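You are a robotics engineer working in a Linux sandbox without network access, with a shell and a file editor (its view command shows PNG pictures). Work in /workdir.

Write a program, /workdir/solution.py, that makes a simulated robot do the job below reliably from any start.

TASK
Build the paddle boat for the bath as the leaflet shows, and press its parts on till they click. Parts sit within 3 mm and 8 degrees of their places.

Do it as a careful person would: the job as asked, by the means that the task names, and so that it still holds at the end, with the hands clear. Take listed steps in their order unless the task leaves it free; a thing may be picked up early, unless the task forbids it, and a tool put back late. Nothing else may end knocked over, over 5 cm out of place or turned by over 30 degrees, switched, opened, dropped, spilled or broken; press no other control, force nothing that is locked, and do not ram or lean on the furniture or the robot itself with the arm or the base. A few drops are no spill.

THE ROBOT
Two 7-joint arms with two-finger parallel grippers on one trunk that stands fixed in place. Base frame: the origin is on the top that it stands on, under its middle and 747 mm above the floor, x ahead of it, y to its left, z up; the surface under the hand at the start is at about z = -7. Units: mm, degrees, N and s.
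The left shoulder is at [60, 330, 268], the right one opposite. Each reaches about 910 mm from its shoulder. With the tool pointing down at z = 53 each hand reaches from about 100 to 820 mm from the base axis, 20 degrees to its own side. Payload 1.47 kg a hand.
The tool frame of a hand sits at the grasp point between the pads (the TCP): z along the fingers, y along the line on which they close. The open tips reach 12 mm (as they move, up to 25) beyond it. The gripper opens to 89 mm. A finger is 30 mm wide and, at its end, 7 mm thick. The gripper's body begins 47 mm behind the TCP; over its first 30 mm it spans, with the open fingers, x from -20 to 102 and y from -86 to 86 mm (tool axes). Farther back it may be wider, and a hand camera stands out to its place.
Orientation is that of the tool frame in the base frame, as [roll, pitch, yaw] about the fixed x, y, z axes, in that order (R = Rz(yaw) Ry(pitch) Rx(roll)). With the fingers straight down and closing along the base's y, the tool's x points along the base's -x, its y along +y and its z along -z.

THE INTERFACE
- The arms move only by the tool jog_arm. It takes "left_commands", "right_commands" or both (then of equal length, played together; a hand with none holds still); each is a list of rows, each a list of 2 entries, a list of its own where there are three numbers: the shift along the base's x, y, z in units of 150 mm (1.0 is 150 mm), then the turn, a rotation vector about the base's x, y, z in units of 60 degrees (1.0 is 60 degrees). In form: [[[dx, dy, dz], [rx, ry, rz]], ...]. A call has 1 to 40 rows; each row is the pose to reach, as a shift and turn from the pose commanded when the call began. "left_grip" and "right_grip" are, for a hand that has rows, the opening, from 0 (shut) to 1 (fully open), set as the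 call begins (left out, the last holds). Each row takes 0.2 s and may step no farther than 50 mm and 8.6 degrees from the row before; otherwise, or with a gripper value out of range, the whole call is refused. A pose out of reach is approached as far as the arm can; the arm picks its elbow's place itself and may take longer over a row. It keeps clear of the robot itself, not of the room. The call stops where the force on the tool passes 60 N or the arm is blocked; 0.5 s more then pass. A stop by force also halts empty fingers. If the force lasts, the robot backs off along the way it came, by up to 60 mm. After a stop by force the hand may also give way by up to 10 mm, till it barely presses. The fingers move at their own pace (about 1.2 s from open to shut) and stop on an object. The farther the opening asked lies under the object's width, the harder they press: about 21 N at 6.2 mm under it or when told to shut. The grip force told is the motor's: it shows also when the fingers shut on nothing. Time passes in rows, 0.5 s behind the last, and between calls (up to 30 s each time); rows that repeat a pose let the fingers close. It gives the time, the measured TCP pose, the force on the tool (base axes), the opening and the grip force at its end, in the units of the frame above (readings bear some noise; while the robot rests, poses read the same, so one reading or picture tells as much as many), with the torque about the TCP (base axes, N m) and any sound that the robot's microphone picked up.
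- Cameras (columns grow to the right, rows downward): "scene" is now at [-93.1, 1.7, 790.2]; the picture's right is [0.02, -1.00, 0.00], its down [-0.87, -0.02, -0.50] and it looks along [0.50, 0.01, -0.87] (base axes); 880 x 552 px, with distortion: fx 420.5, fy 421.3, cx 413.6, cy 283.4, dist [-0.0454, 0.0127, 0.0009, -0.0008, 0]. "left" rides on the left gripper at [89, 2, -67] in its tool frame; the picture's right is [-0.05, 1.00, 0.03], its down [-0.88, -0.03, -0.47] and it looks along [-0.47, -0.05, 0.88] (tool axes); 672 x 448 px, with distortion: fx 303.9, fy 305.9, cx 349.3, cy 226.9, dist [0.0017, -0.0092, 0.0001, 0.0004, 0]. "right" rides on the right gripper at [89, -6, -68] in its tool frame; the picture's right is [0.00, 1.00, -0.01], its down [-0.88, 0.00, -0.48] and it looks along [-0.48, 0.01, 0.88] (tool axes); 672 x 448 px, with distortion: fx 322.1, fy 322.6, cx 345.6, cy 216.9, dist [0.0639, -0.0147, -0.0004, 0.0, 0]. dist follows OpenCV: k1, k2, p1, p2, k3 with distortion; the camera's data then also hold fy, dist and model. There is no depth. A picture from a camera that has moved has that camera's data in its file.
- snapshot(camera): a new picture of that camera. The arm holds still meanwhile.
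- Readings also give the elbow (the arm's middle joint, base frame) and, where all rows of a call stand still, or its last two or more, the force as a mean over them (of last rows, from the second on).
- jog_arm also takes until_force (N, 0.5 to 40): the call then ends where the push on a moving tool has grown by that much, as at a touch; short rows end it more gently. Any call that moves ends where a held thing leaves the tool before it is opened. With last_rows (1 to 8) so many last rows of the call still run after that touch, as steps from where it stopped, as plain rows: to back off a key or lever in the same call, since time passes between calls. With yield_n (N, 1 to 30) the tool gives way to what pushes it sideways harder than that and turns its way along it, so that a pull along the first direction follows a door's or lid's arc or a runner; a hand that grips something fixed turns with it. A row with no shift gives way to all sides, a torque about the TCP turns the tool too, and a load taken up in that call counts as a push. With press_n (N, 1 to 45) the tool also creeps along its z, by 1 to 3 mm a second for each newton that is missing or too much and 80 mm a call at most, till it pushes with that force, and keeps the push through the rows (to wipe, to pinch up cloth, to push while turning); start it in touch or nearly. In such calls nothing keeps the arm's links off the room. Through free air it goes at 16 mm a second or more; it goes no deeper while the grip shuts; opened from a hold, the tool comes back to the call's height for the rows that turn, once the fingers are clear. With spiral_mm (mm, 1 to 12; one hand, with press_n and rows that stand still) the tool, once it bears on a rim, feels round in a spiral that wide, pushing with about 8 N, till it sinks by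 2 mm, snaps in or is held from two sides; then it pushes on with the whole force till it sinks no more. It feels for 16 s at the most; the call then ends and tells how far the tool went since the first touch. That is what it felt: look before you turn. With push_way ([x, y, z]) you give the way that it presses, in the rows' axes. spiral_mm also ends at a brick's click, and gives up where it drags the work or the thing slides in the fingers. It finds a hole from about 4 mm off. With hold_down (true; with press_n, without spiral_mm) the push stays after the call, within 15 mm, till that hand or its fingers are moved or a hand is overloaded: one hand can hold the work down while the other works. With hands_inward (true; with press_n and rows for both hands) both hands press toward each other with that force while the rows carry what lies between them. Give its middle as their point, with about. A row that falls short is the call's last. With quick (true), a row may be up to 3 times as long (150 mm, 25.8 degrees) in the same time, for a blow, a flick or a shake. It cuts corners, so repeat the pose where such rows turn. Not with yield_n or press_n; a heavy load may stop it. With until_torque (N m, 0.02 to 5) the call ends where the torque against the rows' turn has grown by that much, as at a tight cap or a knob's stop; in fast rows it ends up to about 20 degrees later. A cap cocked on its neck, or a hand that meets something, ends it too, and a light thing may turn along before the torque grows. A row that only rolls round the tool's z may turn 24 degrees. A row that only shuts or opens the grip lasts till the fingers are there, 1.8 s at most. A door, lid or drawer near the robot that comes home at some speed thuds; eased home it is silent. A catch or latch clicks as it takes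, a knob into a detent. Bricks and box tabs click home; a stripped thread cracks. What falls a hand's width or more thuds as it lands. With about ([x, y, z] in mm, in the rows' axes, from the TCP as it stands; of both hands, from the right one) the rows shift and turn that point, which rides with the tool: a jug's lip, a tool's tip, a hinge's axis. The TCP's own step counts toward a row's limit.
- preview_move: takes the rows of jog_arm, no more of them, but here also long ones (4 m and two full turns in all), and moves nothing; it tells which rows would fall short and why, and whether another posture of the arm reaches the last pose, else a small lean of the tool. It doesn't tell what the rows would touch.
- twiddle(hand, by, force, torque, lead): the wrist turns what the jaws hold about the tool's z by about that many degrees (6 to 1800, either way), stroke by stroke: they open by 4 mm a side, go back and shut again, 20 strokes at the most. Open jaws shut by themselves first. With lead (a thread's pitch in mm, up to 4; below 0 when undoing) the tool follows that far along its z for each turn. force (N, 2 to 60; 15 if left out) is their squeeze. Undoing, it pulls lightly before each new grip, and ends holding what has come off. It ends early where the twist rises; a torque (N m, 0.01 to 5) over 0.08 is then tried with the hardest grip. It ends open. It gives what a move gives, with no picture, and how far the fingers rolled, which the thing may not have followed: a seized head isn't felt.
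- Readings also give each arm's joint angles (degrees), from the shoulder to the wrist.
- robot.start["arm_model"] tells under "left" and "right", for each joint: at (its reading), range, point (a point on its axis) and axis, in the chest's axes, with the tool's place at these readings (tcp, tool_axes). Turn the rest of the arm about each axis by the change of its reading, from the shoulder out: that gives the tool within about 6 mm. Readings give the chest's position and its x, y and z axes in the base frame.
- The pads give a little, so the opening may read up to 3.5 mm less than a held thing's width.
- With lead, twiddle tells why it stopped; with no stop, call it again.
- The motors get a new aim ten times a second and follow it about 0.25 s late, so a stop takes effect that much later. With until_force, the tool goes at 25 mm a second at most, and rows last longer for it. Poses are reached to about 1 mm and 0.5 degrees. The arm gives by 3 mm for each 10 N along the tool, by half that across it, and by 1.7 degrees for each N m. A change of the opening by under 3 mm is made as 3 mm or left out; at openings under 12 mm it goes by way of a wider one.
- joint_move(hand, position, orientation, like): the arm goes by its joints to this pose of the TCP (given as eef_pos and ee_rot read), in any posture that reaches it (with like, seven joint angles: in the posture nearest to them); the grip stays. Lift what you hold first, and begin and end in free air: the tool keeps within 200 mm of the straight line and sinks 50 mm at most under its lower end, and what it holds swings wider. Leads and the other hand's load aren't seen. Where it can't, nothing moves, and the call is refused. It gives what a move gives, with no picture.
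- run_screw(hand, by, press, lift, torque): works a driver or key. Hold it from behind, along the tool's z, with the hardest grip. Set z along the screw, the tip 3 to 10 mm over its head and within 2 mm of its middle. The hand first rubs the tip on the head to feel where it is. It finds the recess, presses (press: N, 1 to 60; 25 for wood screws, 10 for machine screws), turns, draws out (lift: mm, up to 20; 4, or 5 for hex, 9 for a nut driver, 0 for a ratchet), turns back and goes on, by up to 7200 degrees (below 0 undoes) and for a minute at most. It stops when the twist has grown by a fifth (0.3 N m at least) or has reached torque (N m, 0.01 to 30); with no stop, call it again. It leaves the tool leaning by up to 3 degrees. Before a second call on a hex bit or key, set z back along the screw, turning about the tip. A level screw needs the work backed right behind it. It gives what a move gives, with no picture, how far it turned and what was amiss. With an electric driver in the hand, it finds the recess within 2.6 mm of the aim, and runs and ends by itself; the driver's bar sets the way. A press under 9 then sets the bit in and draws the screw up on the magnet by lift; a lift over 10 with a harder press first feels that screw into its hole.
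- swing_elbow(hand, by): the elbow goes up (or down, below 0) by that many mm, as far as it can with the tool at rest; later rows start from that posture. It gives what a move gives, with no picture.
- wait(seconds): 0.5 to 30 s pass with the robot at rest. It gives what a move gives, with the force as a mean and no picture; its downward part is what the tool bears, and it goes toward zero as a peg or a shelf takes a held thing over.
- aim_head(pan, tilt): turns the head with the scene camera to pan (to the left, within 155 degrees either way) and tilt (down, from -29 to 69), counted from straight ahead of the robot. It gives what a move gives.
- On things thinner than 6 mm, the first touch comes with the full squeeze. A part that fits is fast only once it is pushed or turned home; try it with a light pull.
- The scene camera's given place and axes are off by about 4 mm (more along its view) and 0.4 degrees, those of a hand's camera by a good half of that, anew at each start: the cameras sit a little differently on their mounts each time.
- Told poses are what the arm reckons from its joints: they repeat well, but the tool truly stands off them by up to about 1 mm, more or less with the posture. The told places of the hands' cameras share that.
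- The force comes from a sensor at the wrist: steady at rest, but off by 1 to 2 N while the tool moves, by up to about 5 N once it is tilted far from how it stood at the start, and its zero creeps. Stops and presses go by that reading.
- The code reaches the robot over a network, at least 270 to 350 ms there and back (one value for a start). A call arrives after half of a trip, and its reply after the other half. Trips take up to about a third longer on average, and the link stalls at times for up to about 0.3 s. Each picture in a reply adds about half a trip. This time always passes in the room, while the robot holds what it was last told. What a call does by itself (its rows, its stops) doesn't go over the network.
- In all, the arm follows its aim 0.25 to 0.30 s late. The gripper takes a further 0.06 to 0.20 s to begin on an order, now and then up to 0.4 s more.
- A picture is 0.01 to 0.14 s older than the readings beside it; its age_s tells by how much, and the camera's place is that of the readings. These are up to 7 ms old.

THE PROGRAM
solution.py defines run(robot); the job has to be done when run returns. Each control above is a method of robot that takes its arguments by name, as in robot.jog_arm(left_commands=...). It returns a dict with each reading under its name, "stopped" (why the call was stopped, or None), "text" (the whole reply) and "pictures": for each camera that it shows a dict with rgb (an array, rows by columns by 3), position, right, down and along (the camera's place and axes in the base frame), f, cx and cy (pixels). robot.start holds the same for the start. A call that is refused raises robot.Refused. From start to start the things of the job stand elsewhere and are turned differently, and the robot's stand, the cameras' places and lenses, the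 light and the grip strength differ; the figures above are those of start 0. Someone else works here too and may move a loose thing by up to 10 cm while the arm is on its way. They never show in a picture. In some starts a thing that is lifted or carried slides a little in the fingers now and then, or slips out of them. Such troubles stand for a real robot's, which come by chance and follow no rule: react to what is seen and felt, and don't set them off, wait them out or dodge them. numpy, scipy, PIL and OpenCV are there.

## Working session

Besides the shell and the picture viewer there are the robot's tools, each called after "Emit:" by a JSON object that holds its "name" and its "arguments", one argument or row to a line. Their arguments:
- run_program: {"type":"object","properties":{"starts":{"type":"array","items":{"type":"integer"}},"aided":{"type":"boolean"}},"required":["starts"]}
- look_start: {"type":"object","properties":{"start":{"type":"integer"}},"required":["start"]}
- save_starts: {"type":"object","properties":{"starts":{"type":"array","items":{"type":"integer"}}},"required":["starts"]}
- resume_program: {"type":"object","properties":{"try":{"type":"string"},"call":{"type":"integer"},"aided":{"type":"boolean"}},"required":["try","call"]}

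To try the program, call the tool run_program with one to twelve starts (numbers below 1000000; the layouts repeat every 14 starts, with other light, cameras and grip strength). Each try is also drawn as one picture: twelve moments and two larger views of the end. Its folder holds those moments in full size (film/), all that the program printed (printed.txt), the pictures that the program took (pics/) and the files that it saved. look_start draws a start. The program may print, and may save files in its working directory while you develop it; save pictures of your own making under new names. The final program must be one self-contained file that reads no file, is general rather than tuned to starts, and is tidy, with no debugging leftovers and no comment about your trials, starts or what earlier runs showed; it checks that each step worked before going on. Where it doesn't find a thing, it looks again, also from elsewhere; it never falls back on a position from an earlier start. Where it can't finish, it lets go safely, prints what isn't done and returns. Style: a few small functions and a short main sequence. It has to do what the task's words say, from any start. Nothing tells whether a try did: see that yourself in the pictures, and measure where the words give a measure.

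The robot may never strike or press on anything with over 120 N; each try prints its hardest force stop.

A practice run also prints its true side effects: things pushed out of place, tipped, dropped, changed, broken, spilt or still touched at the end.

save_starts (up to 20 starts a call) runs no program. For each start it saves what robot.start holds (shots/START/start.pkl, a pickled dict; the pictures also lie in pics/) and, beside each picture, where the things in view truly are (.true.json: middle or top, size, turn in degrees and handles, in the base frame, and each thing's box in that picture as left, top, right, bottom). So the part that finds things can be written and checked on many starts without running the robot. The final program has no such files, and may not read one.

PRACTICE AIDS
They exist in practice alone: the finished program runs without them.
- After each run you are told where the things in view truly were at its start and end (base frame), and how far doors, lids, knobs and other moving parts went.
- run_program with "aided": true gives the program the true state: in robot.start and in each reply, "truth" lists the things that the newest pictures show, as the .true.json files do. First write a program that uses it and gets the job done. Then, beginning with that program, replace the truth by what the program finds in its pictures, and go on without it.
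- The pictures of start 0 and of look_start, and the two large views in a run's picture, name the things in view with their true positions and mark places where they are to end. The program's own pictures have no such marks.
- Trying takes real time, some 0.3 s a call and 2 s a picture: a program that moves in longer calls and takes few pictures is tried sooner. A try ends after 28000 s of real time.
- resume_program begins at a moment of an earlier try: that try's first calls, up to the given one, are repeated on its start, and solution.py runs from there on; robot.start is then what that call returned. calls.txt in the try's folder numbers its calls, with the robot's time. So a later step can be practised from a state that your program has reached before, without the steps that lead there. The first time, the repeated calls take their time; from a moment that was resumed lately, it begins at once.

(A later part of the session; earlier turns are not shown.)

```bash
cd /workdir && cat src/h_bench.py src/i_moving.py
```

```text
# ---------------------------------------------------------------- what stands where

UNSEEN_HEIGHT = 240
POST = [(0, 0, z, 58 if z < 60 else 46) for z in range(0, 850, 20)]
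BRACKET = grid([35, 60], [-14, 14], [108], [8])


class Part:
    def __init__(self, name, step=None):
        self.name, self.step, self.kind = name, step, KINDS[name]
        self.shape, self.at = Shape(SOLIDS[name]), None
        self.mounted = self.tumbled = False

    @property
    def middle(self):
        return apply(self.at, self.shape.middle)

    def imagined(self, at):
        twin = copy.copy(self)
        twin.at = at
        return twin


class Bench:
    """The hands and all that is known of the things on the table."""

    def __init__(self, robot):
        readings = dict(robot.start)
        self.robot, self.hands = robot, [Hand(robot, name, readings) for name in HANDS]
        self.hands[0].other, self.hands[1].other = self.hands[::-1]
        self.parts = [Part("hull")] + [Part(step.name, step) for step in STEPS]
        self.hull, self.wheel = (part for part in self.parts if part.name in ("hull", "wheel"))
        self.scale = 1.0
        self.board = self.leaflet = None
        self.random, self.restless = np.random.default_rng(0), 0

    def seat(self, part):
        return self.hull.at @ pose(np.multiply(part.step.place, self.scale))

    def joined(self):
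        return [part for part in self.parts if part.mounted and not part.step.drop]

    def boat(self):
        """The hull with all that has clicked onto it, as one part."""
        boat = self.hull.imagined(self.hull.at)
        fitted = [moved(solid, part.step.place) for part in self.joined() for solid in SOLIDS[part.name]]
        boat.shape = Shape(SOLIDS["hull"] + fitted, self.scale)
        return boat

    def move_boat(self, at):
        """Notes a new pose for the hull and what is on it; one that is scaled resizes the kit."""
        growth = norm(at[:3, 0])
        at = at @ np.diag([1 / growth] * 3 + [1])
        self.scale *= growth
        for part in self.parts:
            if abs(growth - 1) > 1e-6:
                part.shape = Shape(SOLIDS[part.name], self.scale)
            if part.mounted:
                part.at = at @ inverse(self.hull.at) @ part.at
        self.hull.at = at

    def placed(self, without=()):
        return [part for part in self.parts if part.at is not None and part not in without]

    def loose(self):
        return [part for part in self.placed([self.hull]) if not part.mounted]

    def things(self, without=()):
        """Shapes and poses of all that may hide something."""
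        leaflet = [] if self.leaflet is None else [(LEAFLET, self.leaflet)]
        return [(part.shape, part.at) for part in self.placed(without)] + leaflet

    def inside_board(self, points):
        """How far some points lie within the board's edges."""
        return (BOARD_SIZE[:2] / 2 - np.abs(apply(inverse(self.board), points)[..., :2])).min(-1)

    def ground(self, points, margin=0):
        return self.board[2, 3] - BOARD_SIZE[2] * (self.inside_board(points) < -margin)

    def over_boat(self, places):
        """Whether some places are in or above the hull."""
        x, y, z = apply(inverse(self.hull.at), places).T / self.scale
        return (np.abs(x) < 130) & (np.abs(y) < 45) & (z > 25)

    def levels(self, place):
        """The heights on which a part near a place may rest."""
        ground = np.unique([self.ground(place, margin) for margin in (-30, 30)])
        return place[2] - np.array([33, 25, 17, 9]) if self.over_boat(place) else ground

    def grounded(self, shape, at):
        """A pose raised or lowered onto the board or the table, if the shape nearly rests on one."""
        corners = apply(at, shape.corners)
        rise = min(((self.ground(corners, margin) - corners[:, 2]).max() for margin in (-20, -6, 0, 8)), key=abs)
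        return pose(UP * rise * (rise > -4)) @ at

    def behind_leaflet(self, points):
        along, behind, height = apply(inverse(self.leaflet), points).T
        return (behind > 0.5 * height + 4) & (np.abs(along) < 215)

    def likelihood(self, places):
        """How likely a loose part is to lie at some places: near the board and not in or behind something."""
        aboard = self.over_boat(places)
        free = ~self.behind_leaflet(places) & ((places[:, 2] < self.board[2, 3] + 25) | aboard)
        for base in [np.zeros(3)] + [hand.arm.shoulder for hand in self.hands]:
            free &= np.maximum(places[:, 0] - base[0], np.abs(places[:, 1] - base[1])) > (75 if base.any() else 60)
        for part in self.placed():
            free &= ~part.shape.holds(apply(inverse(part.at), places), 4) | (aboard & (part is self.hull))
        return free * np.exp(np.minimum(self.inside_board(places), 0) / 250)

    def taken(self, part, at):
        """Whether a part in some pose would be inside another one or behind the leaflet."""
        skin = apply(at, part.shape.skin)
        beside = [part, self.hull] if self.over_boat(skin.mean(0)) else [part]
        inside = [other.shape.holds(apply(inverse(other.at), skin)) for other in self.placed(beside)]
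        return np.mean([self.behind_leaflet(skin), *inside], axis=1).max() > 0.2

    def obstacles(self, without=()):
        """Points with radii that cover the parts, the leaflet, the table past the board and the head's post."""
        points = [np.insert(apply(part.at, part.shape.skin[::16]), 3, 0, 1) for part in self.placed(without)]
        if self.leaflet is not None:
            sheet = grid(np.linspace(-210, 210, 29), np.linspace(0, 300, 21), [-11])
            stand = grid(np.linspace(-200, 200, 15), range(30, 190, 25), [-8])
            clutter = apply(self.leaflet, grid(range(510, 720, 50), range(-440, 70, 50), [20]))
            clutter = clutter[cdist(clutter, [part.middle for part in self.placed()]).min(1) > 85]
            points += [np.c_[apply(self.leaflet @ pose(turn=(60, 0, 0)), sheet), np.maximum(4 + sheet[:, 1] / 9, 9)],
                       np.insert(apply(self.leaflet, stand), 3, 22, 1), np.insert(clutter, 3, 40, 1)]
        return np.concatenate([POST, *points])


class Space:
    """What one arm has to keep clear of: for its hand, maps of heights that are widened by some margins."""

    CORNER, SIZE, MARGINS = np.array([-300, -1000]), (1400, 2000), (0, 1, 2, 3, 5, 12)

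    def __init__(self, bench, hand, other_posture, without=()):
        self.arm, self.floor = hand.arm, UNSEEN_HEIGHT + 40 if bench.leaflet is None else 50
        self.balls, self.other_arm = bench.obstacles(without), hand.other.arm.balls(other_posture, hand.other.width)[0]
        self.column = np.r_[self.arm.balls(hand.posture, 0)[0, :4], BRACKET]
        self.feet = np.r_[[(*(each.arm.shoulder - 200 * UP), 81) for each in bench.hands], BRACKET]
        heights = self.height_map(bench, np.r_[self.balls, self.column[:4], self.other_arm[:4]], without)
        self.maps = [cv2.dilate(heights, cv2.getStructuringElement(cv2.MORPH_ELLIPSE, (2 * margin + 1,) * 2))
                     for margin in self.MARGINS]

    def cells(self, x, y):
        return tuple(np.int32(np.clip(v - low + 0.5, 0, size - 1)) for v, low, size in
                     zip((x, y), np.float32(self.CORNER), self.SIZE))

    def height_map(self, bench, balls, without):
        heights = np.zeros(self.SIZE, np.float32)
        if bench.board is not None:
            corners = apply(bench.board, (BOARD_SIZE / 2 + 3) * [(1, 1, 0), (1, -1, 0), (-1, -1, 0), (-1, 1, 0)])
            heights += bench.board[2, 3] - BOARD_SIZE[2]
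            cv2.fillConvexPoly(heights, np.c_[self.cells(*corners.T[:2])[::-1]], bench.board[2, 3])
        for x, y, z, radius in sorted(balls[balls[:, 3] > 0], key=lambda ball: ball[2] + ball[3]):
            cv2.circle(heights, self.cells(x, y)[::-1], int(radius), z + radius, -1)
        for part in bench.placed(without):
            x, y, z = np.float32(apply(part.at, part.shape.dust)).T
            np.maximum.at(heights, self.cells(x, y), z)
        return heights

    def hand_gaps(self, tools, points, levels=slice(None)):
        """For each tool pose, how high some points of the hand stay above each of some maps."""
        gaps, points = [], np.float32(np.insert(points, 3, 1, 1).T)
        for some in np.array_split(np.float32(tools), len(tools) // 200 + 1):
            rows, columns = self.cells(some[:, 0] @ points, some[:, 1] @ points)
            cells, z = rows * self.SIZE[1] + columns, some[:, 2] @ points
            gaps.append([(z - heights.take(cells)).min(1) for heights in self.maps[levels]])
        return np.hstack(gaps).T

    def link_gaps(self, postures, width):
        """For each posture, how far the links stay from things and the table, and the arm from the robot."""
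        return np.array([(ball_gap(own[:-7], self.balls), (own[:-7, 2] - own[:-7, 3]).min(),
                          ball_gap(own, self.other_arm), ball_gap(own[-7:-4], self.column),
                          ball_gap(own[-2:], self.feet))
                         for own in self.arm.balls(postures, width)[:, 6:]]).reshape(-1, 5)

    def leeway(self, postures, width, load=(), tight=False):
        """By how much a hand with its load and the links exceed the distances that they keep on their way."""
        tools, points = self.arm.forward(postures)[0], np.array([*box_points(hand_boxes(width, width)), *load])
        return np.c_[self.hand_gaps(tools, points, slice(1, 4 if tight else None, 2)) - 15,
                     self.link_gaps(postures, width) - 12,
                     (tools[:, 2, :3] @ points.T).min(1) + tools[:, 2, 3] - self.floor]


# ---------------------------------------------------------------- getting about

PARKED = np.array([-40.0, -30, 0, 130, 0, 60, 0])
JOINT_SWEEP = np.array([1, 1, 0.6, 0.8, 0.45, 0.45, 0.2])
LONGEST_SWING = [60] * 6 + [170]
DOWN = pose(turn=(0, 180, 0))


def least(options):
    """Of some tuples that begin with a cost, the one that costs least."""
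    return min(options, key=lambda option: option[0])


def cheapest(costs, extra, batch):
    """The index with about the least sum of its cost and of an extra cost that is dear to compute, and that sum."""
    best, lowest, order = 0, np.inf, np.argsort(costs)
    for k, start in enumerate(range(0, len(order), batch)):
        some = order[start:start + batch]
        some = some[costs[some] < lowest * 0.98 ** k]
        if not len(some):
            break
        totals = costs[some] + extra(some)
        if totals.min() < lowest:
            best, lowest = some[totals.argmin()], totals.min()
    return best, lowest


def route(bench, hand, goal, tight=False):
    """Postures that lead to a goal, each in a straight line of the joints from the last and clear of all.

    Near either end, the way may be as narrow as it is at that end. A tight way takes more detours and less room.
    """
    arm, space = hand.arm, Space(bench, hand, hand.other.posture)
    load = apply(inverse(hand.grasp), hand.held.shape.skin) if hand.held else ()
    swivel = (goal - hand.posture) * np.eye(7)[0]
    ends = np.array([hand.posture, goal, (hand.posture + goal) / 2, hand.posture + swivel, goal - swivel])
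    raised = [arm.solve(pose(UP * z) @ arm.forward(ends)[0], ends)[0] for z in (40, 110, 210, 320)]
    folded = np.where([1, 0, 0, 0, 0, 0, 1], ends, PARKED)
    scattered = ends[:2] + bench.random.uniform(-12, 12, (12 * tight, 2, 7)) / JOINT_SWEEP
    stops = np.r_[ends, np.clip(np.concatenate([*raised, folded, *scattered]), arm.low, arm.high)]
    at_ends, places = space.leeway(ends[:2], hand.width, load, tight), arm.forward(ends[:2])[0][:, :3, 3]

    def shortfall(a, b):
        way = np.linspace(stops[a], stops[b], int(np.abs((stops[a] - stops[b]) * JOINT_SWEEP).max()) + 3)
        near_end = cdist(arm.forward(way)[0][:, :3, 3], places) < (240 if tight else 80)
        allowed = (near_end[..., None] * (at_ends - 3)).min(1, initial=0)
        return (allowed - space.leeway(way, hand.width, load, tight)).max()

    lengths, checked = cdist(stops * JOINT_SWEEP, stops * JOINT_SWEEP) + 25, set()
    while (before := dijkstra(lengths, indices=0, return_predecessors=True)[1])[1] >= 0:
        path = [1]
        while path[0]:
            path.insert(0, before[path[0]])
        legs = set(itertools.pairwise(path)) - checked
        if not legs:
            return stops[path]
        checked |= legs
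        for leg in legs:
            short = shortfall(*leg)
            lengths[leg] = (lengths[leg] + 1000 * (short > 0)) * (short < 9)
    if tight:
        raise Failed(f"no free way for the {hand.name} arm")
    return route(bench, hand, goal, True)


def travel(bench, hand, goal):
    if np.abs(goal - hand.posture).max() < 0.5:
        return
    for start, stop in itertools.pairwise(route(bench, hand, goal)):
        for posture in np.linspace(start, stop, int(np.max(np.abs(stop - start) / LONGEST_SWING)) + 2)[1:]:
            hand.swing(posture)


def park(bench, hand):
    """Folds an arm away to its side, after the other one if that is in its way."""
    if np.abs(hand.posture - PARKED).max() > 10:
        try:
            travel(bench, hand, PARKED)
        except Failed:
            for each in (hand.other, hand):
                travel(bench, each, PARKED)


def viewpoint(bench, hand, point, distance, unlike):
    """The best posture from which a hand's camera sees a point, and its cost."""
    yaw, tilt, farther = grid(range(0, 360, 20), [-10, 8, 28, 48, 66], [1, 1.3, 1.8]).T
    tools = np.array([pose(point) @ yawed(a) @ DOWN @ pose(turn=(0, t, 0)) @
                      pose(-apply(hand.mount, UP * distance * k)) for a, t, k in zip(yaw, tilt, farther)])
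    postures, miss = hand.arm.solve(tools)
    cameras = tools @ hand.mount
    costs = ((tilt - 28) / 14) ** 2 + 50 * (farther - 1) + hand.arm.strain(postures)
    costs += 0.15 * norm((postures - hand.posture) * JOINT_SWEEP, axis=1)
    for eye in unlike:
        costs += 40 * np.exp(-(norm(unit(point - eye) - cameras[:, :3, 2], axis=1) / (0.3 + len(unlike) / 10)) ** 2)
    clear = (Space(bench, hand, PARKED).leeway(postures, hand.width) > 10).all(1)
    screens = [(shape, at) for shape, at in bench.things() if norm(apply(at, shape.middle) - point) > 20]
    best, cost = cheapest(np.where((miss < 1) & clear, costs, np.inf),
                          lambda some: [30 * hidden(eye, point[None], screens)[0] for eye in cameras[some, :3, 3]], 8)
    return cost, hand, postures[best]


def look_at(bench, point, distance, hands=None, unlike=()):
    """A picture of a point, by the hand that gets there best, and from another side than some eyes."""
    cost, hand, posture = least(viewpoint(bench, hand, point, distance, unlike) for hand in hands or bench.hands)
    if cost == np.inf:
        raise Failed("no place to look from")
    park(bench, hand.other)
    travel(bench, hand, posture)
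    return hand.picture()


def look_round(bench, point, distance, count):
    views = []
    for _ in range(count):
        views.append(look_at(bench, point, distance, unlike=[view.eye for view in views]))
    return views
```

```bash
cd /workdir && cat src/j_survey.py src/k_grasps.py
```

```text
# ---------------------------------------------------------------- the first look round

def fit_boat(bench, views, doubt=(4, 4, 0, 0, 0, 3, 0), focus=None, needed=0.0):
    """Corrects the boat's pose, and the kit's size if that is in doubt; tells whether the boat showed clearly."""
    shape, others, spans = bench.boat().shape, bench.things([bench.hull, *bench.joined()]), (26, 18, 12, 8, 4, 3, 2, 2)
    at, share = max((fit(views, shape, bench.hull.at, doubt, others, spans[k:], focus=focus) for k in (0, 2, 4)),
                    key=lambda pair: pair[1])
    if share < needed:
        raise Failed("the boat has moved")
    if share > 0.4:
        bench.move_boat(at)
    return share > 0.4


def find_boat(bench, views, size_doubt):
    """Searches some views for the boat and gives its pose."""
    boat, found = bench.boat(), []
    places, clarity = blobs(views, bench.hull.shape, 30)
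    for place in places[list(spread_out(places, -clarity, 3, 50))]:
        near = best_views(views, place, boat.shape.radius, [], 4)
        found += [refine(near, boat.shape, at, [], (8, 8, 4, 0, 0, 5, size_doubt), spans=(14, 10, 7, 5, 3, 2))
                  for at in near and guesses(near, boat, UPRIGHT, place, [3])]
    match = best_match(found)
    if match.share < 0.25:
        raise Failed("the hull is not to be seen")
    return match.at


def board_patches(views, level):
    """Stretched poses of the board that cover the patches of about its colour and size."""
    for likeness in (195, 165, 125):
        shown = plan_view(views, [255 * (view.colours[BOARD] > likeness) for view in views], level)
        for cutoff in (0.3, 0.45, 0.6, 0.75):
            labels = ndimage.label(ndimage.binary_opening(shown > cutoff, np.ones((4, 4))))[0].ravel()
            for label in np.flatnonzero(np.bincount(labels)[1:] > 4000) + 1:
                middle, size, angle = cv2.minAreaRect(np.float32(grid(MAP_X, MAP_Y)[labels == label]))
                stretch = (np.sort(size)[::-1] + 2) / BOARD_SIZE[:2]
                if np.abs(stretch - 1).max() < 0.15:
                    yield pose((*middle, level)) @ yawed(angle + 90 * (size[0] < size[1])) @ np.diag([*stretch, 1, 1])


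def find_board(bench, views):
    """Takes the patch with the clearest outline for the board, and trims it to its edges."""
    def clarity(at):
        return fit(views, BOARD_TOP, at, (0, 0, 0.1, 0, 0, 0, 0), spans=(4,))[1]

    board = max(board_patches(views, bench.hull.at[2, 3]), key=clarity, default=None)
    if board is None:
        raise Failed("the board is not to be seen")
    for side in circle(range(0, 360, 90)):
        board = max((board @ pose((*side * out / 2, 0)) @ np.diag([*1 + np.abs(side) * out / BOARD_SIZE[:2], 1, 1])
                     for out in range(-24, 10, 3)), key=clarity)
    bench.board = board


def find_leaflet(bench, views):
    """The leaflet leans back from one of the board's long edges; its print tells which."""
    def printed(at):
        points = apply(at, LEAFLET.skin[::8])
        seen = [(view, view.project(points)[0]) for view in views]
        return np.concatenate([view.read(view.edges.max(0), px[view.shows(px)]) for view, px in seen] + [[0]]).mean()

    at = max((levelled(bench.board) @ yawed(side) @ pose((0, 188, -1.5)) for side in (0, 180)), key=printed)
    fits = [fit(views, LEAFLET, at @ pose(shift), (15, 8, 1, 0, 0, 2, 3),
                spans=(16, 12, 8, 5, 3, 2), frame=at, silhouette=True)
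            for shift in grid([-16, 0, 16], [-10, 0, 10], [0])]
    fitted, share = max(fits, key=lambda pair: pair[1])
    bench.leaflet = fitted if share > 0.3 else at


def overview(bench):
    """Pictures from high above the whole table; leaves both hands parked."""
    views = []
    for hand in bench.hands:
        hand.jog(UP * max(330 - hand.tool[2, 3], 0), opening=FULL_OPENING)
    park(bench, bench.hands[1])
    for hand in bench.hands:
        for swivel, wrist in ((62, 60), (30, 60), (22, 30), (-2, 60), (-40, 60)):
            travel(bench, hand, np.r_[swivel, PARKED[1:5], wrist, 0])
            views.append(hand.picture())
    return views


def learn_cameras(bench, views):
    """Finds each camera's true place and its colour cast."""
    for hand in bench.hands:
        hand.calibrate([view for view in views if view.hand is hand])
    bench.move_boat(find_boat(bench, [view.hand.develop(view) for view in views], 4))
    for hand in bench.hands:
        hand.tint = board_tint([view for view in views if view.hand is hand], bench.hull.at[:3, 3])
    for view in views:
        view.hand.develop(view)


def sweep(bench, distance):
    """Closer pictures of the board and of the table round it, by both hands."""
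    points, views = apply(bench.board, grid([-300, -100, 100, 300], [-130, 130], [0])), []
    for hand, point in itertools.product(bench.hands, sorted(points, key=lambda p: p[1])):
        if norm(point - hand.arm.shoulder) < 880:
            with suppress(Failed):
                views.append(look_at(bench, point, distance, [hand]))
    return views


def measure_hull(bench, views):
    """Close views of the hull give the kit's size and the board's height."""
    fit_boat(bench, views, (4, 4, 4, 0, 0, 3, 3), needed=0.4)
    bench.board[2, 3] += bench.hull.at[2, 3] - bench.ground(bench.hull.at[:3, 3], 20)


def match_near(bench, views, part, place, count=3):
    """The way in which a part is likeliest to be lying near a place, on the ground or on the boat."""
    def plausible(at):
        return not bench.taken(part, at) and best_views(near, apply(at, part.shape.middle), part.shape.radius, others)

    others = bench.things([part])
    near = best_views(views, place, part.shape.radius, others, count)
    found = [refine(near, part.shape, at, others, (5, 5, 3, 9, 9, 9, 0), favour, spans=(8, 6, 4, 3, 2, 2))
             for rests, favour in ((part.kind.rests, 0.98), (part.kind.rare, 0.97 if part.tumbled else 0.9))
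             for at in near and guesses(near, part, rests, place, bench.levels(place))]
    return best_match((match for match in found if plausible(match.at)), "proof")


def search(bench, views, part, levels):
    """The most credible match for a part among the patches of its colours on some levels."""
    places, clarity = map(np.concatenate, zip(*(blobs(views, part.shape, z) for z in levels)))
    chance, best, most = clarity * bench.likelihood(places), NO_MATCH, 0
    for i in spread_out(places, -chance, 30, 15):
        if chance[i] and best.share < SURE + 0.1:
            match = match_near(bench, views, part, places[i])
            if 0.35 < match.share < SURE:
                match = best_match([match, match_near(bench, views, part, apply(match.at, part.shape.middle))])
            if (credit := match.share * match.proof * chance[i] ** 0.25) > most:
                best, most = match, credit
    return best


def find_parts(bench, views, enough, heights=(14,)):
    """Looks at some heights for the parts whose places aren't known, the large ones first."""
    for part in sorted(bench.parts, key=lambda part: -np.prod(np.ptp(part.shape.corners, axis=0))):
        if part.at is None:
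            match = search(bench, views, part, np.add(heights, bench.board[2, 3]))
            part.at = match.at if match.share > enough else None


def sighting(bench, view, part):
    """The direction, in the tool's axes, in which a view shows a part's middle, if it does so clearly."""
    frame = pose(part.middle - view.eye) @ view.camera
    at, share = fit([view], part.shape, part.at, (5, 5, 0, 0, 0, 0, 0), bench.things([part]), frame=frame)
    return unit(apply(at, part.shape.middle) - view.eye) @ view.tool[:3, :3] if share > 0.55 else None


def tune_camera(bench, hand, views):
    """Shifts and turns a camera on its mount till its lines of sight to each part meet in one point."""
    seen = [(k, view.tool, ray) for k, part in enumerate(bench.placed()) for view in views
            if view.hand is hand and view.shows(view.project(part.middle)[0])
            and (ray := sighting(bench, view, part)) is not None]
    if len(seen) < 20:
        return
    which, tools, rays = map(np.array, zip(*seen))
    same = which[:, None] == which

    def misses(x):
        change = pose(x[:3], x[3:])
        eyes, ways = (tools @ change @ hand.mount)[:, :3, 3:], (tools @ change)[:, :3, :3] @ rays[..., None]
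        across = (np.eye(3) - ways * ways.transpose(0, 2, 1)) * -250 * ways[:, 2:] / eyes[:, 2:]
        meet = np.linalg.pinv(np.tensordot(same, across, 1), 1e-6) @ np.tensordot(same, across @ eyes, 1)
        return np.r_[(across @ (meet - eyes)).ravel(), 0.7 * x]

    x = least_squares(misses, np.zeros(6), loss="soft_l1", f_scale=0.5).x
    hand.mount = pose(x[:3], x[3:]) @ hand.mount
    for view in views:
        view.camera = view.tool @ view.hand.mount


def turn_to_beak(bench, views, duck, at):
    """A pose of the duck, turned about its axis so that the beak lies on the orange in some views."""
    def shown(there):
        points, total = apply(there, BEAK[0][1:-1, ::2].reshape(-1, 3) * bench.scale), 0
        for view in views:
            orange = view.read(view.colours[ORANGE], view.project(points)[0]) / 255
            total += (orange - 0.08) @ ~hidden(view.eye, points, [(duck.shape, there)])
        return total

    return max((at @ yawed(angle) for angle in range(0, 360, 4)), key=shown)


def settle(bench, views, part, count, enough):
    """Corrects a loose part's pose by the views that show it best, or forgets it if it isn't there."""
    others = bench.things([part])
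    views = best_views(views, part.middle, part.shape.radius, others, count)
    match = best_match([refine(views, part.shape, part.at, others),
                        match_near(bench, views, part, part.middle, count)], "proof")
    if 0.15 < match.share < 0.6:
        askew = [refine(views, part.shape, match.at @ pose(UP * 3, (*tilt, 0)), others, spans=(10, 7, 5, 3, 2))
                 for tilt in 16 * circle(range(0, 360, 60))]
        match = best_match([match, *(each for each in askew if each.share > match.share + 0.2)])
    if part.name == "duck":
        facing = turn_to_beak(bench, views, part, match.at)
        match = best_match(refine(views, part.shape, facing @ yawed(angle), others, spans=(3, 2, 2))
                           for angle in range(-24, 25, 8))
    if lean(match.at) < 10:
        level = levelled(match.at @ pose(2 * part.shape.middle)) @ pose(-2 * part.shape.middle)
        upright = refine(views, part.shape, level, others, (2, 2, 2, 0, 0, 8, 0), spans=(4, 3, 2, 2))
        on_edge = abs(bench.inside_board(part.middle)) < part.shape.radius
        match = upright if upright.share > (0.9 if on_edge else 0.8) * match.share else match
    part.at = bench.grounded(part.shape, match.at) if match.share > enough else None


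def survey(bench):
    """Finds the board, the leaflet, the hull and the parts, and calibrates the cameras on them."""
    views = overview(bench)
    learn_cameras(bench, views)
    find_board(bench, views)
    find_leaflet(bench, views)
    views += sweep(bench, 300) + look_round(bench, bench.hull.middle, 215, 3)
    measure_hull(bench, views[-3:])
    find_parts(bench, views, 0.5)
    for hand in bench.hands:
        tune_camera(bench, hand, views)
    measure_hull(bench, views[-3:])
    for part in bench.loose():
        settle(bench, views, part, 3, SURE)
    find_parts(bench, views, 0.47)


# ---------------------------------------------------------------- choosing a grasp

HOVER = 75
LINE_OF_SIGHT = np.linspace((89, 0, -67), (28, 0, -6), 12)
ON_SIDE = pose(turn=(0, 90, 0))
Stop = namedtuple("Stop", "cost tool above opening")
Plan = namedtuple("Plan", "cost hand width pick goal place")
NO_PLAN = Plan(np.inf, *[None] * 5)


def pad_poses(hold, scale):
    """Tool poses that put the pads on a hold that closes along y, each with a cost for a poor contact."""
    points, reach = np.insert(hold.points * scale, 1, 0, 1), fingertip(hold.width * scale)
    for tilt, depth, aside in grid(range(-170, 181, 10), [4, 5, 6.5, 8, 10, 12.5, 16], [-11, -8, -4, 0, 4, 8, 11]):
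        turned = pose(turn=(0, 180 + tilt, 0))
        x, _, z = (points @ turned[:3, :3]).T
        covered = z < z.min() + depth - 1.5
        middle = x[covered].mean() + aside
        covered &= np.abs(x - middle) < 13
        if covered.any():
            cost = hold.cost + 40 / (norm(np.ptp(points[covered], axis=0)) + 4) + 50 / depth + 0.4 * abs(aside)
            yield turned @ pose((middle, 0, z.min() + depth - reach)), cost


def fits_in_hand(shape, grip, width):
    """Whether nothing of a gripped shape sticks into the fingers, the palm or the camera."""
    x, y, z = ((shape.edge[::len(shape.edge) // 400 + 1] - grip[:3, 3]) @ grip[:3, :3]).T
    in_finger = (np.abs(x) < 18.5) & (np.abs(np.abs(y) - width / 2 - 5) < 4) & (z < fingertip(width) + 2.5)
    return not np.any(in_finger | ((x > -48) & (z < -44)))


def grasps(bench, part, hold, goal):
    """Tool poses in a part's frame that grip it from above or aslant, with their costs."""
    level = np.cross(part.at[2, :3] + goal[2, :3], UP)
    first = np.degrees(np.arctan2(level[1], level[0])) if norm(level) > 0.14 else 0
    pads, costs = map(np.array, zip(*pad_poses(hold, bench.scale)))
    frame = pose(hold.frame[:3, 3] * (bench.scale - 1)) @ hold.frame
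    grips = np.concatenate([yawed(way - 90) @ frame @ pads @ yawed(flip) for flip in (0, 180)
                            for way in (first + np.arange(0, 180, 15) if hold.way is None else [hold.way])])
    tools = part.at @ grips
    costs = np.resize(costs, len(grips)) + (lean(-tools) / 25) ** 2 + (lean(-tools) / 50) ** 8
    costs += 2 * bench.restless * np.sin((tools[:, :3, :3] * bench.random.normal(size=(3, 3))).sum((1, 2))) ** 2
    keep = (lean(-tools) < 76) & (np.abs(tools[:, 2, 1]) < hold.slope)
    keep[keep] = [fits_in_hand(part.shape, grip, hold.width * bench.scale) for grip in grips[keep]]
    return grips[keep], costs[keep]


def visits(space, tools, width, spare=(7, 16)):
    """What it costs to come straight down to each of some tool poses, the postures above, and the openings."""
    openings, costs = np.minimum(np.add(width, spare), FULL_OPENING), np.full((len(tools), 2), np.inf)
    hands = [box_points(hand_boxes(width, opening)) for opening in openings]
    free = np.flatnonzero(space.hand_gaps(tools, hands[0], slice(1))[:, 0] > -0.5)
    for k, points in enumerate(hands):
        gaps = np.maximum(space.hand_gaps(tools[free], points), 0)
        costs[free, k] = np.exp(-gaps / 1.3) @ [20, 20, 10, 5, 3, 3] + 5 * (k == 0)
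    costs[free] += 40 * (space.hand_gaps(tools[free], LINE_OF_SIGHT, slice(1)) < 0)
    above, arm_costs = np.zeros((len(tools), 7)), np.full(len(tools), np.inf)
    for swivel in (0, -45, 45):
        if len(free):
            below, miss = space.arm.solve(tools[free], swivel=swivel)
            above[free], miss_above = space.arm.solve(pose(UP * HOVER) @ space.arm.drawn_back(tools[free]), below)
            room, reached = np.zeros(len(free)), np.maximum(miss, miss_above) < 1
            room[reached] = np.hstack([space.link_gaps(some[reached], width) for some in (below, above[free])]).min(1)
            arm_costs[free] = np.where(room > 5, space.arm.strain(below) + 60 * np.exp(-room / 8), np.inf)
            free = free[reached & (room <= 5)]
    return Stop(costs.min(1) + arm_costs, tools, above, openings[costs.argmin(1)])


def plan_with(bench, hand, part, hold, goals, goal_costs, upright):
    """The best way to take a part by some hold to one of some poses, with the tool about so many degrees upright."""
    grips, costs = grasps(bench, part, hold, goals[0])
    if not len(grips):
        return NO_PLAN
    space, width = Space(bench, hand, PARKED, [part]), hold.width * bench.scale
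    picks = visits(space, part.at @ grips, width)
    slant = np.degrees(np.arccos(np.clip(-grips[:, :3, 2] @ goals[:, 2, :3].T, -1, 1)))
    pairs = (costs + picks.cost)[:, None] + goal_costs + (slant / upright) ** 2
    corners = np.insert(box_corners(hand_boxes(width, width)).reshape(-1, 3), 3, 1, 1)
    lowest = np.array([(goal[2] @ grips @ corners.T).min(1) for goal in goals]).T
    pairs[(slant > min(5.2 * upright, 76)) | (lowest < bench.board[2, 3])] = np.inf
    best, cost = cheapest(pairs.ravel(), lambda some: visits(
        space, goals[some % len(goals)] @ grips[some // len(goals)], width).cost, 1000)
    if cost == np.inf:
        return NO_PLAN
    i, k = divmod(best, len(goals))
    place = visits(space, goals[k] @ grips[[i]], width)
    return Plan(cost, hand, width, Stop(*(v[i] for v in picks)), goals[k], Stop(*(v[0] for v in place)))


def best_plan(bench, part, goals, goal_costs=0, upright=25, hands=None):
    best = NO_PLAN
    for hold, hand in itertools.product(part.kind.holds, hands or bench.hands):
        if hold.cost < best.cost and norm((part.middle - hand.arm.shoulder)[:2]) < 950:
            best = least([best, plan_with(bench, hand, part, hold, np.array(goals), goal_costs, upright)])
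    return best


def awkward(hand, points):
    """A cost for points that are too near to an arm, or too far from this one, to reach straight down."""
    reach, gap = (norm((points - each.arm.shoulder)[..., :2], axis=-1) for each in (hand, hand.other))
    return (np.maximum([(330 - reach) / 20, (reach - 570) / 30, (240 - gap) / 6], 0) ** 2).sum(0)


def fitters(bench, part, site):
    """The hands that may fit a part: for a clip, only the one at the stern, as the other holds the bow."""
    return [bench.hands[int(site[1, 0] > 0)]] if part.name == "clip" else bench.hands


def plan_fitting(bench, part, upright):
    seat, middle = bench.seat(part) @ pose(UP * part.step.drop), part.shape.middle
    goals = [seat @ yawed(yaw) @ pose(middle, (0, spin, 0)) @ pose(-middle)
             for yaw in range(0, 360, part.kind.turn or 15)
             for spin in (range(-40, 41, 10) if part.name == "wheel" else [0])]
    return best_plan(bench, part, goals, 0, upright, fitters(bench, part, bench.hull.at))


def free_poses(bench, part, site, ways):
    """Poses in which a part, turned in some ways, rests on free spots beside the hull's site, and their costs."""
    work_room = apply(site, grid(range(-150, 151, 20), range(-70, 71, 20), [0]))
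    things = cKDTree(np.r_[bench.obstacles([part])[:, :2], work_room[:, :2]])

    def badness(points):
        reach = [awkward(hand, points) + awkward(hand, apply(site, part.step.place))
                 for hand in fitters(bench, part, site)]
        return np.min(reach, 0) + 150 * np.exp((min(part.shape.radius, 30) - things.query(points[..., :2])[0]) / 15)

    spots = apply(bench.board, grid(range(-300, 301, 15), range(-135, 136, 15), [0]))
    costs = badness(spots) + norm(spots - part.middle, axis=1) / 100
    chosen = {i for hand in bench.hands for i in spread_out(spots, costs + awkward(hand, spots), 4, 70)}
    poses, costs = zip(*((resting(part.shape, yawed(yaw) @ turned, spots[i]), costs[i])
                         for i in chosen for turned in ways for yaw in range(0, 360, 30)))
    return np.array(poses), costs + badness(np.array([apply(at, UP * 80) for at in poses])) / 2


def plan_staging(bench, part, site, urge=100):
    """A way to stand a part on a free spot or to lay it handier for that; each further move costs some urge."""
    sides = [ON_SIDE @ yawed(roll) for roll in range(0, 360, 90)]
    stages = [[pose()]] + [sides] * bool(lean(part.at) > 135) + [[part.at]] * bool(lean(part.at) > 50)
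    plan, nearer = NO_PLAN, []
    for further, ways in enumerate(stages):
        if plan.cost > further * urge:
            poses, costs = free_poses(bench, part, site, ways)
            if further:
                ways_back = (best_plan(bench, part.imagined(at), poses, costs) for at in nearer)
                handy = next((back.goal for back in ways_back if back.cost < np.inf), None)
                costs += [further * (urge + 50) - 60 * np.array_equal(at, handy) for at in poses]
            plan, nearer = least([plan, best_plan(bench, part, poses, costs)]), poses[np.argsort(costs)[:12:3]]
    return plan


def plan_handover(bench, giver, flag):
    """The cost of two plans: to hold the flag upright by its ends, and to set it down from there by its pennant."""
    standing, costs = (np.r_[each, each] for each in free_poses(bench, flag, bench.hull.at, [pose()]))
    taker, length = giver.other, 24 * bench.scale
    by_ends = pose(UP * length / 2, (np.copysign(90, flag.at[2, 1]), 0, 0)) @ pose((10, 0, 3 - fingertip(length)))
    by_ends = np.repeat([by_ends, by_ends @ yawed(180)], len(standing) // 2, 0)
    by_pennant = pose((-27.5, 0, 5 + fingertip(0))) @ DOWN
    shown = pose(UP * 140) @ standing @ by_ends
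    offered = pose(UP * HOVER) @ giver.arm.drawn_back(shown) @ inverse(by_ends)
    own, other = (Space(bench, hand, PARKED, [flag]) for hand in (giver, taker))
    stops = [visits(own, flag.at @ by_ends, length), visits(own, shown, length),
             *(visits(other, at @ by_pennant, 0, (20, 20)) for at in (offered, standing))]
    arms = zip(giver.arm.balls(stops[1].above, 0), taker.arm.balls(taker.arm.solve(*stops[2][1:3])[0], 0))
    costs += [60 * np.exp(-min(ball_gap(a[:-7], b), ball_gap(a, b[:-7])) / 15) for a, b in arms]
    costs += 60 * np.maximum(shown[:, 1, 2] * np.sign(giver.arm.shoulder[1]), 0)
    costs += sum(stop.cost for stop in stops) + bench.restless * bench.random.random(len(costs))
    i = costs.argmin()
    pick, show, take, place = (Stop(*(v[i] for v in stop)) for stop in stops)
    return costs[i], Plan(0, giver, length, pick, offered[i], show), Plan(0, taker, 2.6, take, standing[i], place)


def hull_sites(bench):
    """Level poses on the board where one hand reaches the bow and the other the stern, with their costs."""
    sites = np.array([pose(spot) @ yawed(side + yaw) for side in (-90, 90) for yaw in range(-45, 46, 15)
                      for spot in apply(bench.board, grid(range(-300, 301, 20), range(-130, 131, 20), [0]))])

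    def at_sites(points):
        return np.einsum("nij,kj->nki", sites[:, :3, :3], points * bench.scale) + sites[:, None, :3, 3]

    sites = sites[bench.inside_board(at_sites(grid([-68, 112], [-30, 30], [0]))).min(1) > 10]
    ends = at_sites(grid([-113, 103], [0], [0]))
    left, right = (awkward(hand, ends) for hand in bench.hands)
    costs = (left + right[:, ::-1]).min(1) + 0.2 * (left + right).sum(1) + 8 * sites[:, 0, 0] ** 2
    costs += 20 * np.exp((apply(inverse(bench.leaflet), ends)[..., 1].max(1) + 70) / 25)
    costs += 20 * np.exp((200 - norm(ends, axis=2).min(1)) / 25)
    costs += np.array([apart(site, bench.hull.at) for site in sites]) @ [1 / 200, 1 / 90]
    return sites, costs


def crowding(bench, part, sites):
    """How far a part reaches into the room that the hands need round the hull at some sites."""
    local = (inverse(sites) @ np.r_[part.middle, 1])[..., :2]
    return part.shape.radius + 40 - norm(np.maximum(np.abs(local) - np.multiply([118, 40], bench.scale), 0), axis=-1)


def choose_site(bench):
    """The best site for the hull, counting the parts that would have to make way."""
    sites, costs = hull_sites(bench)
    parts = bench.loose()
    blocking = np.array([crowding(bench, part, sites) > 0 for part in parts])
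    clearing = functools.cache(lambda k: best_plan(bench, parts[k], [parts[k].at]).cost / 20)
    best, cost = cheapest(costs + 5 * blocking.sum(0),
                          lambda some: [sum(map(clearing, np.flatnonzero(blocking[:, i]))) for i in some], 5)
    if cost == np.inf:
        raise Failed("no room to build the boat")
    return sites[best]
```

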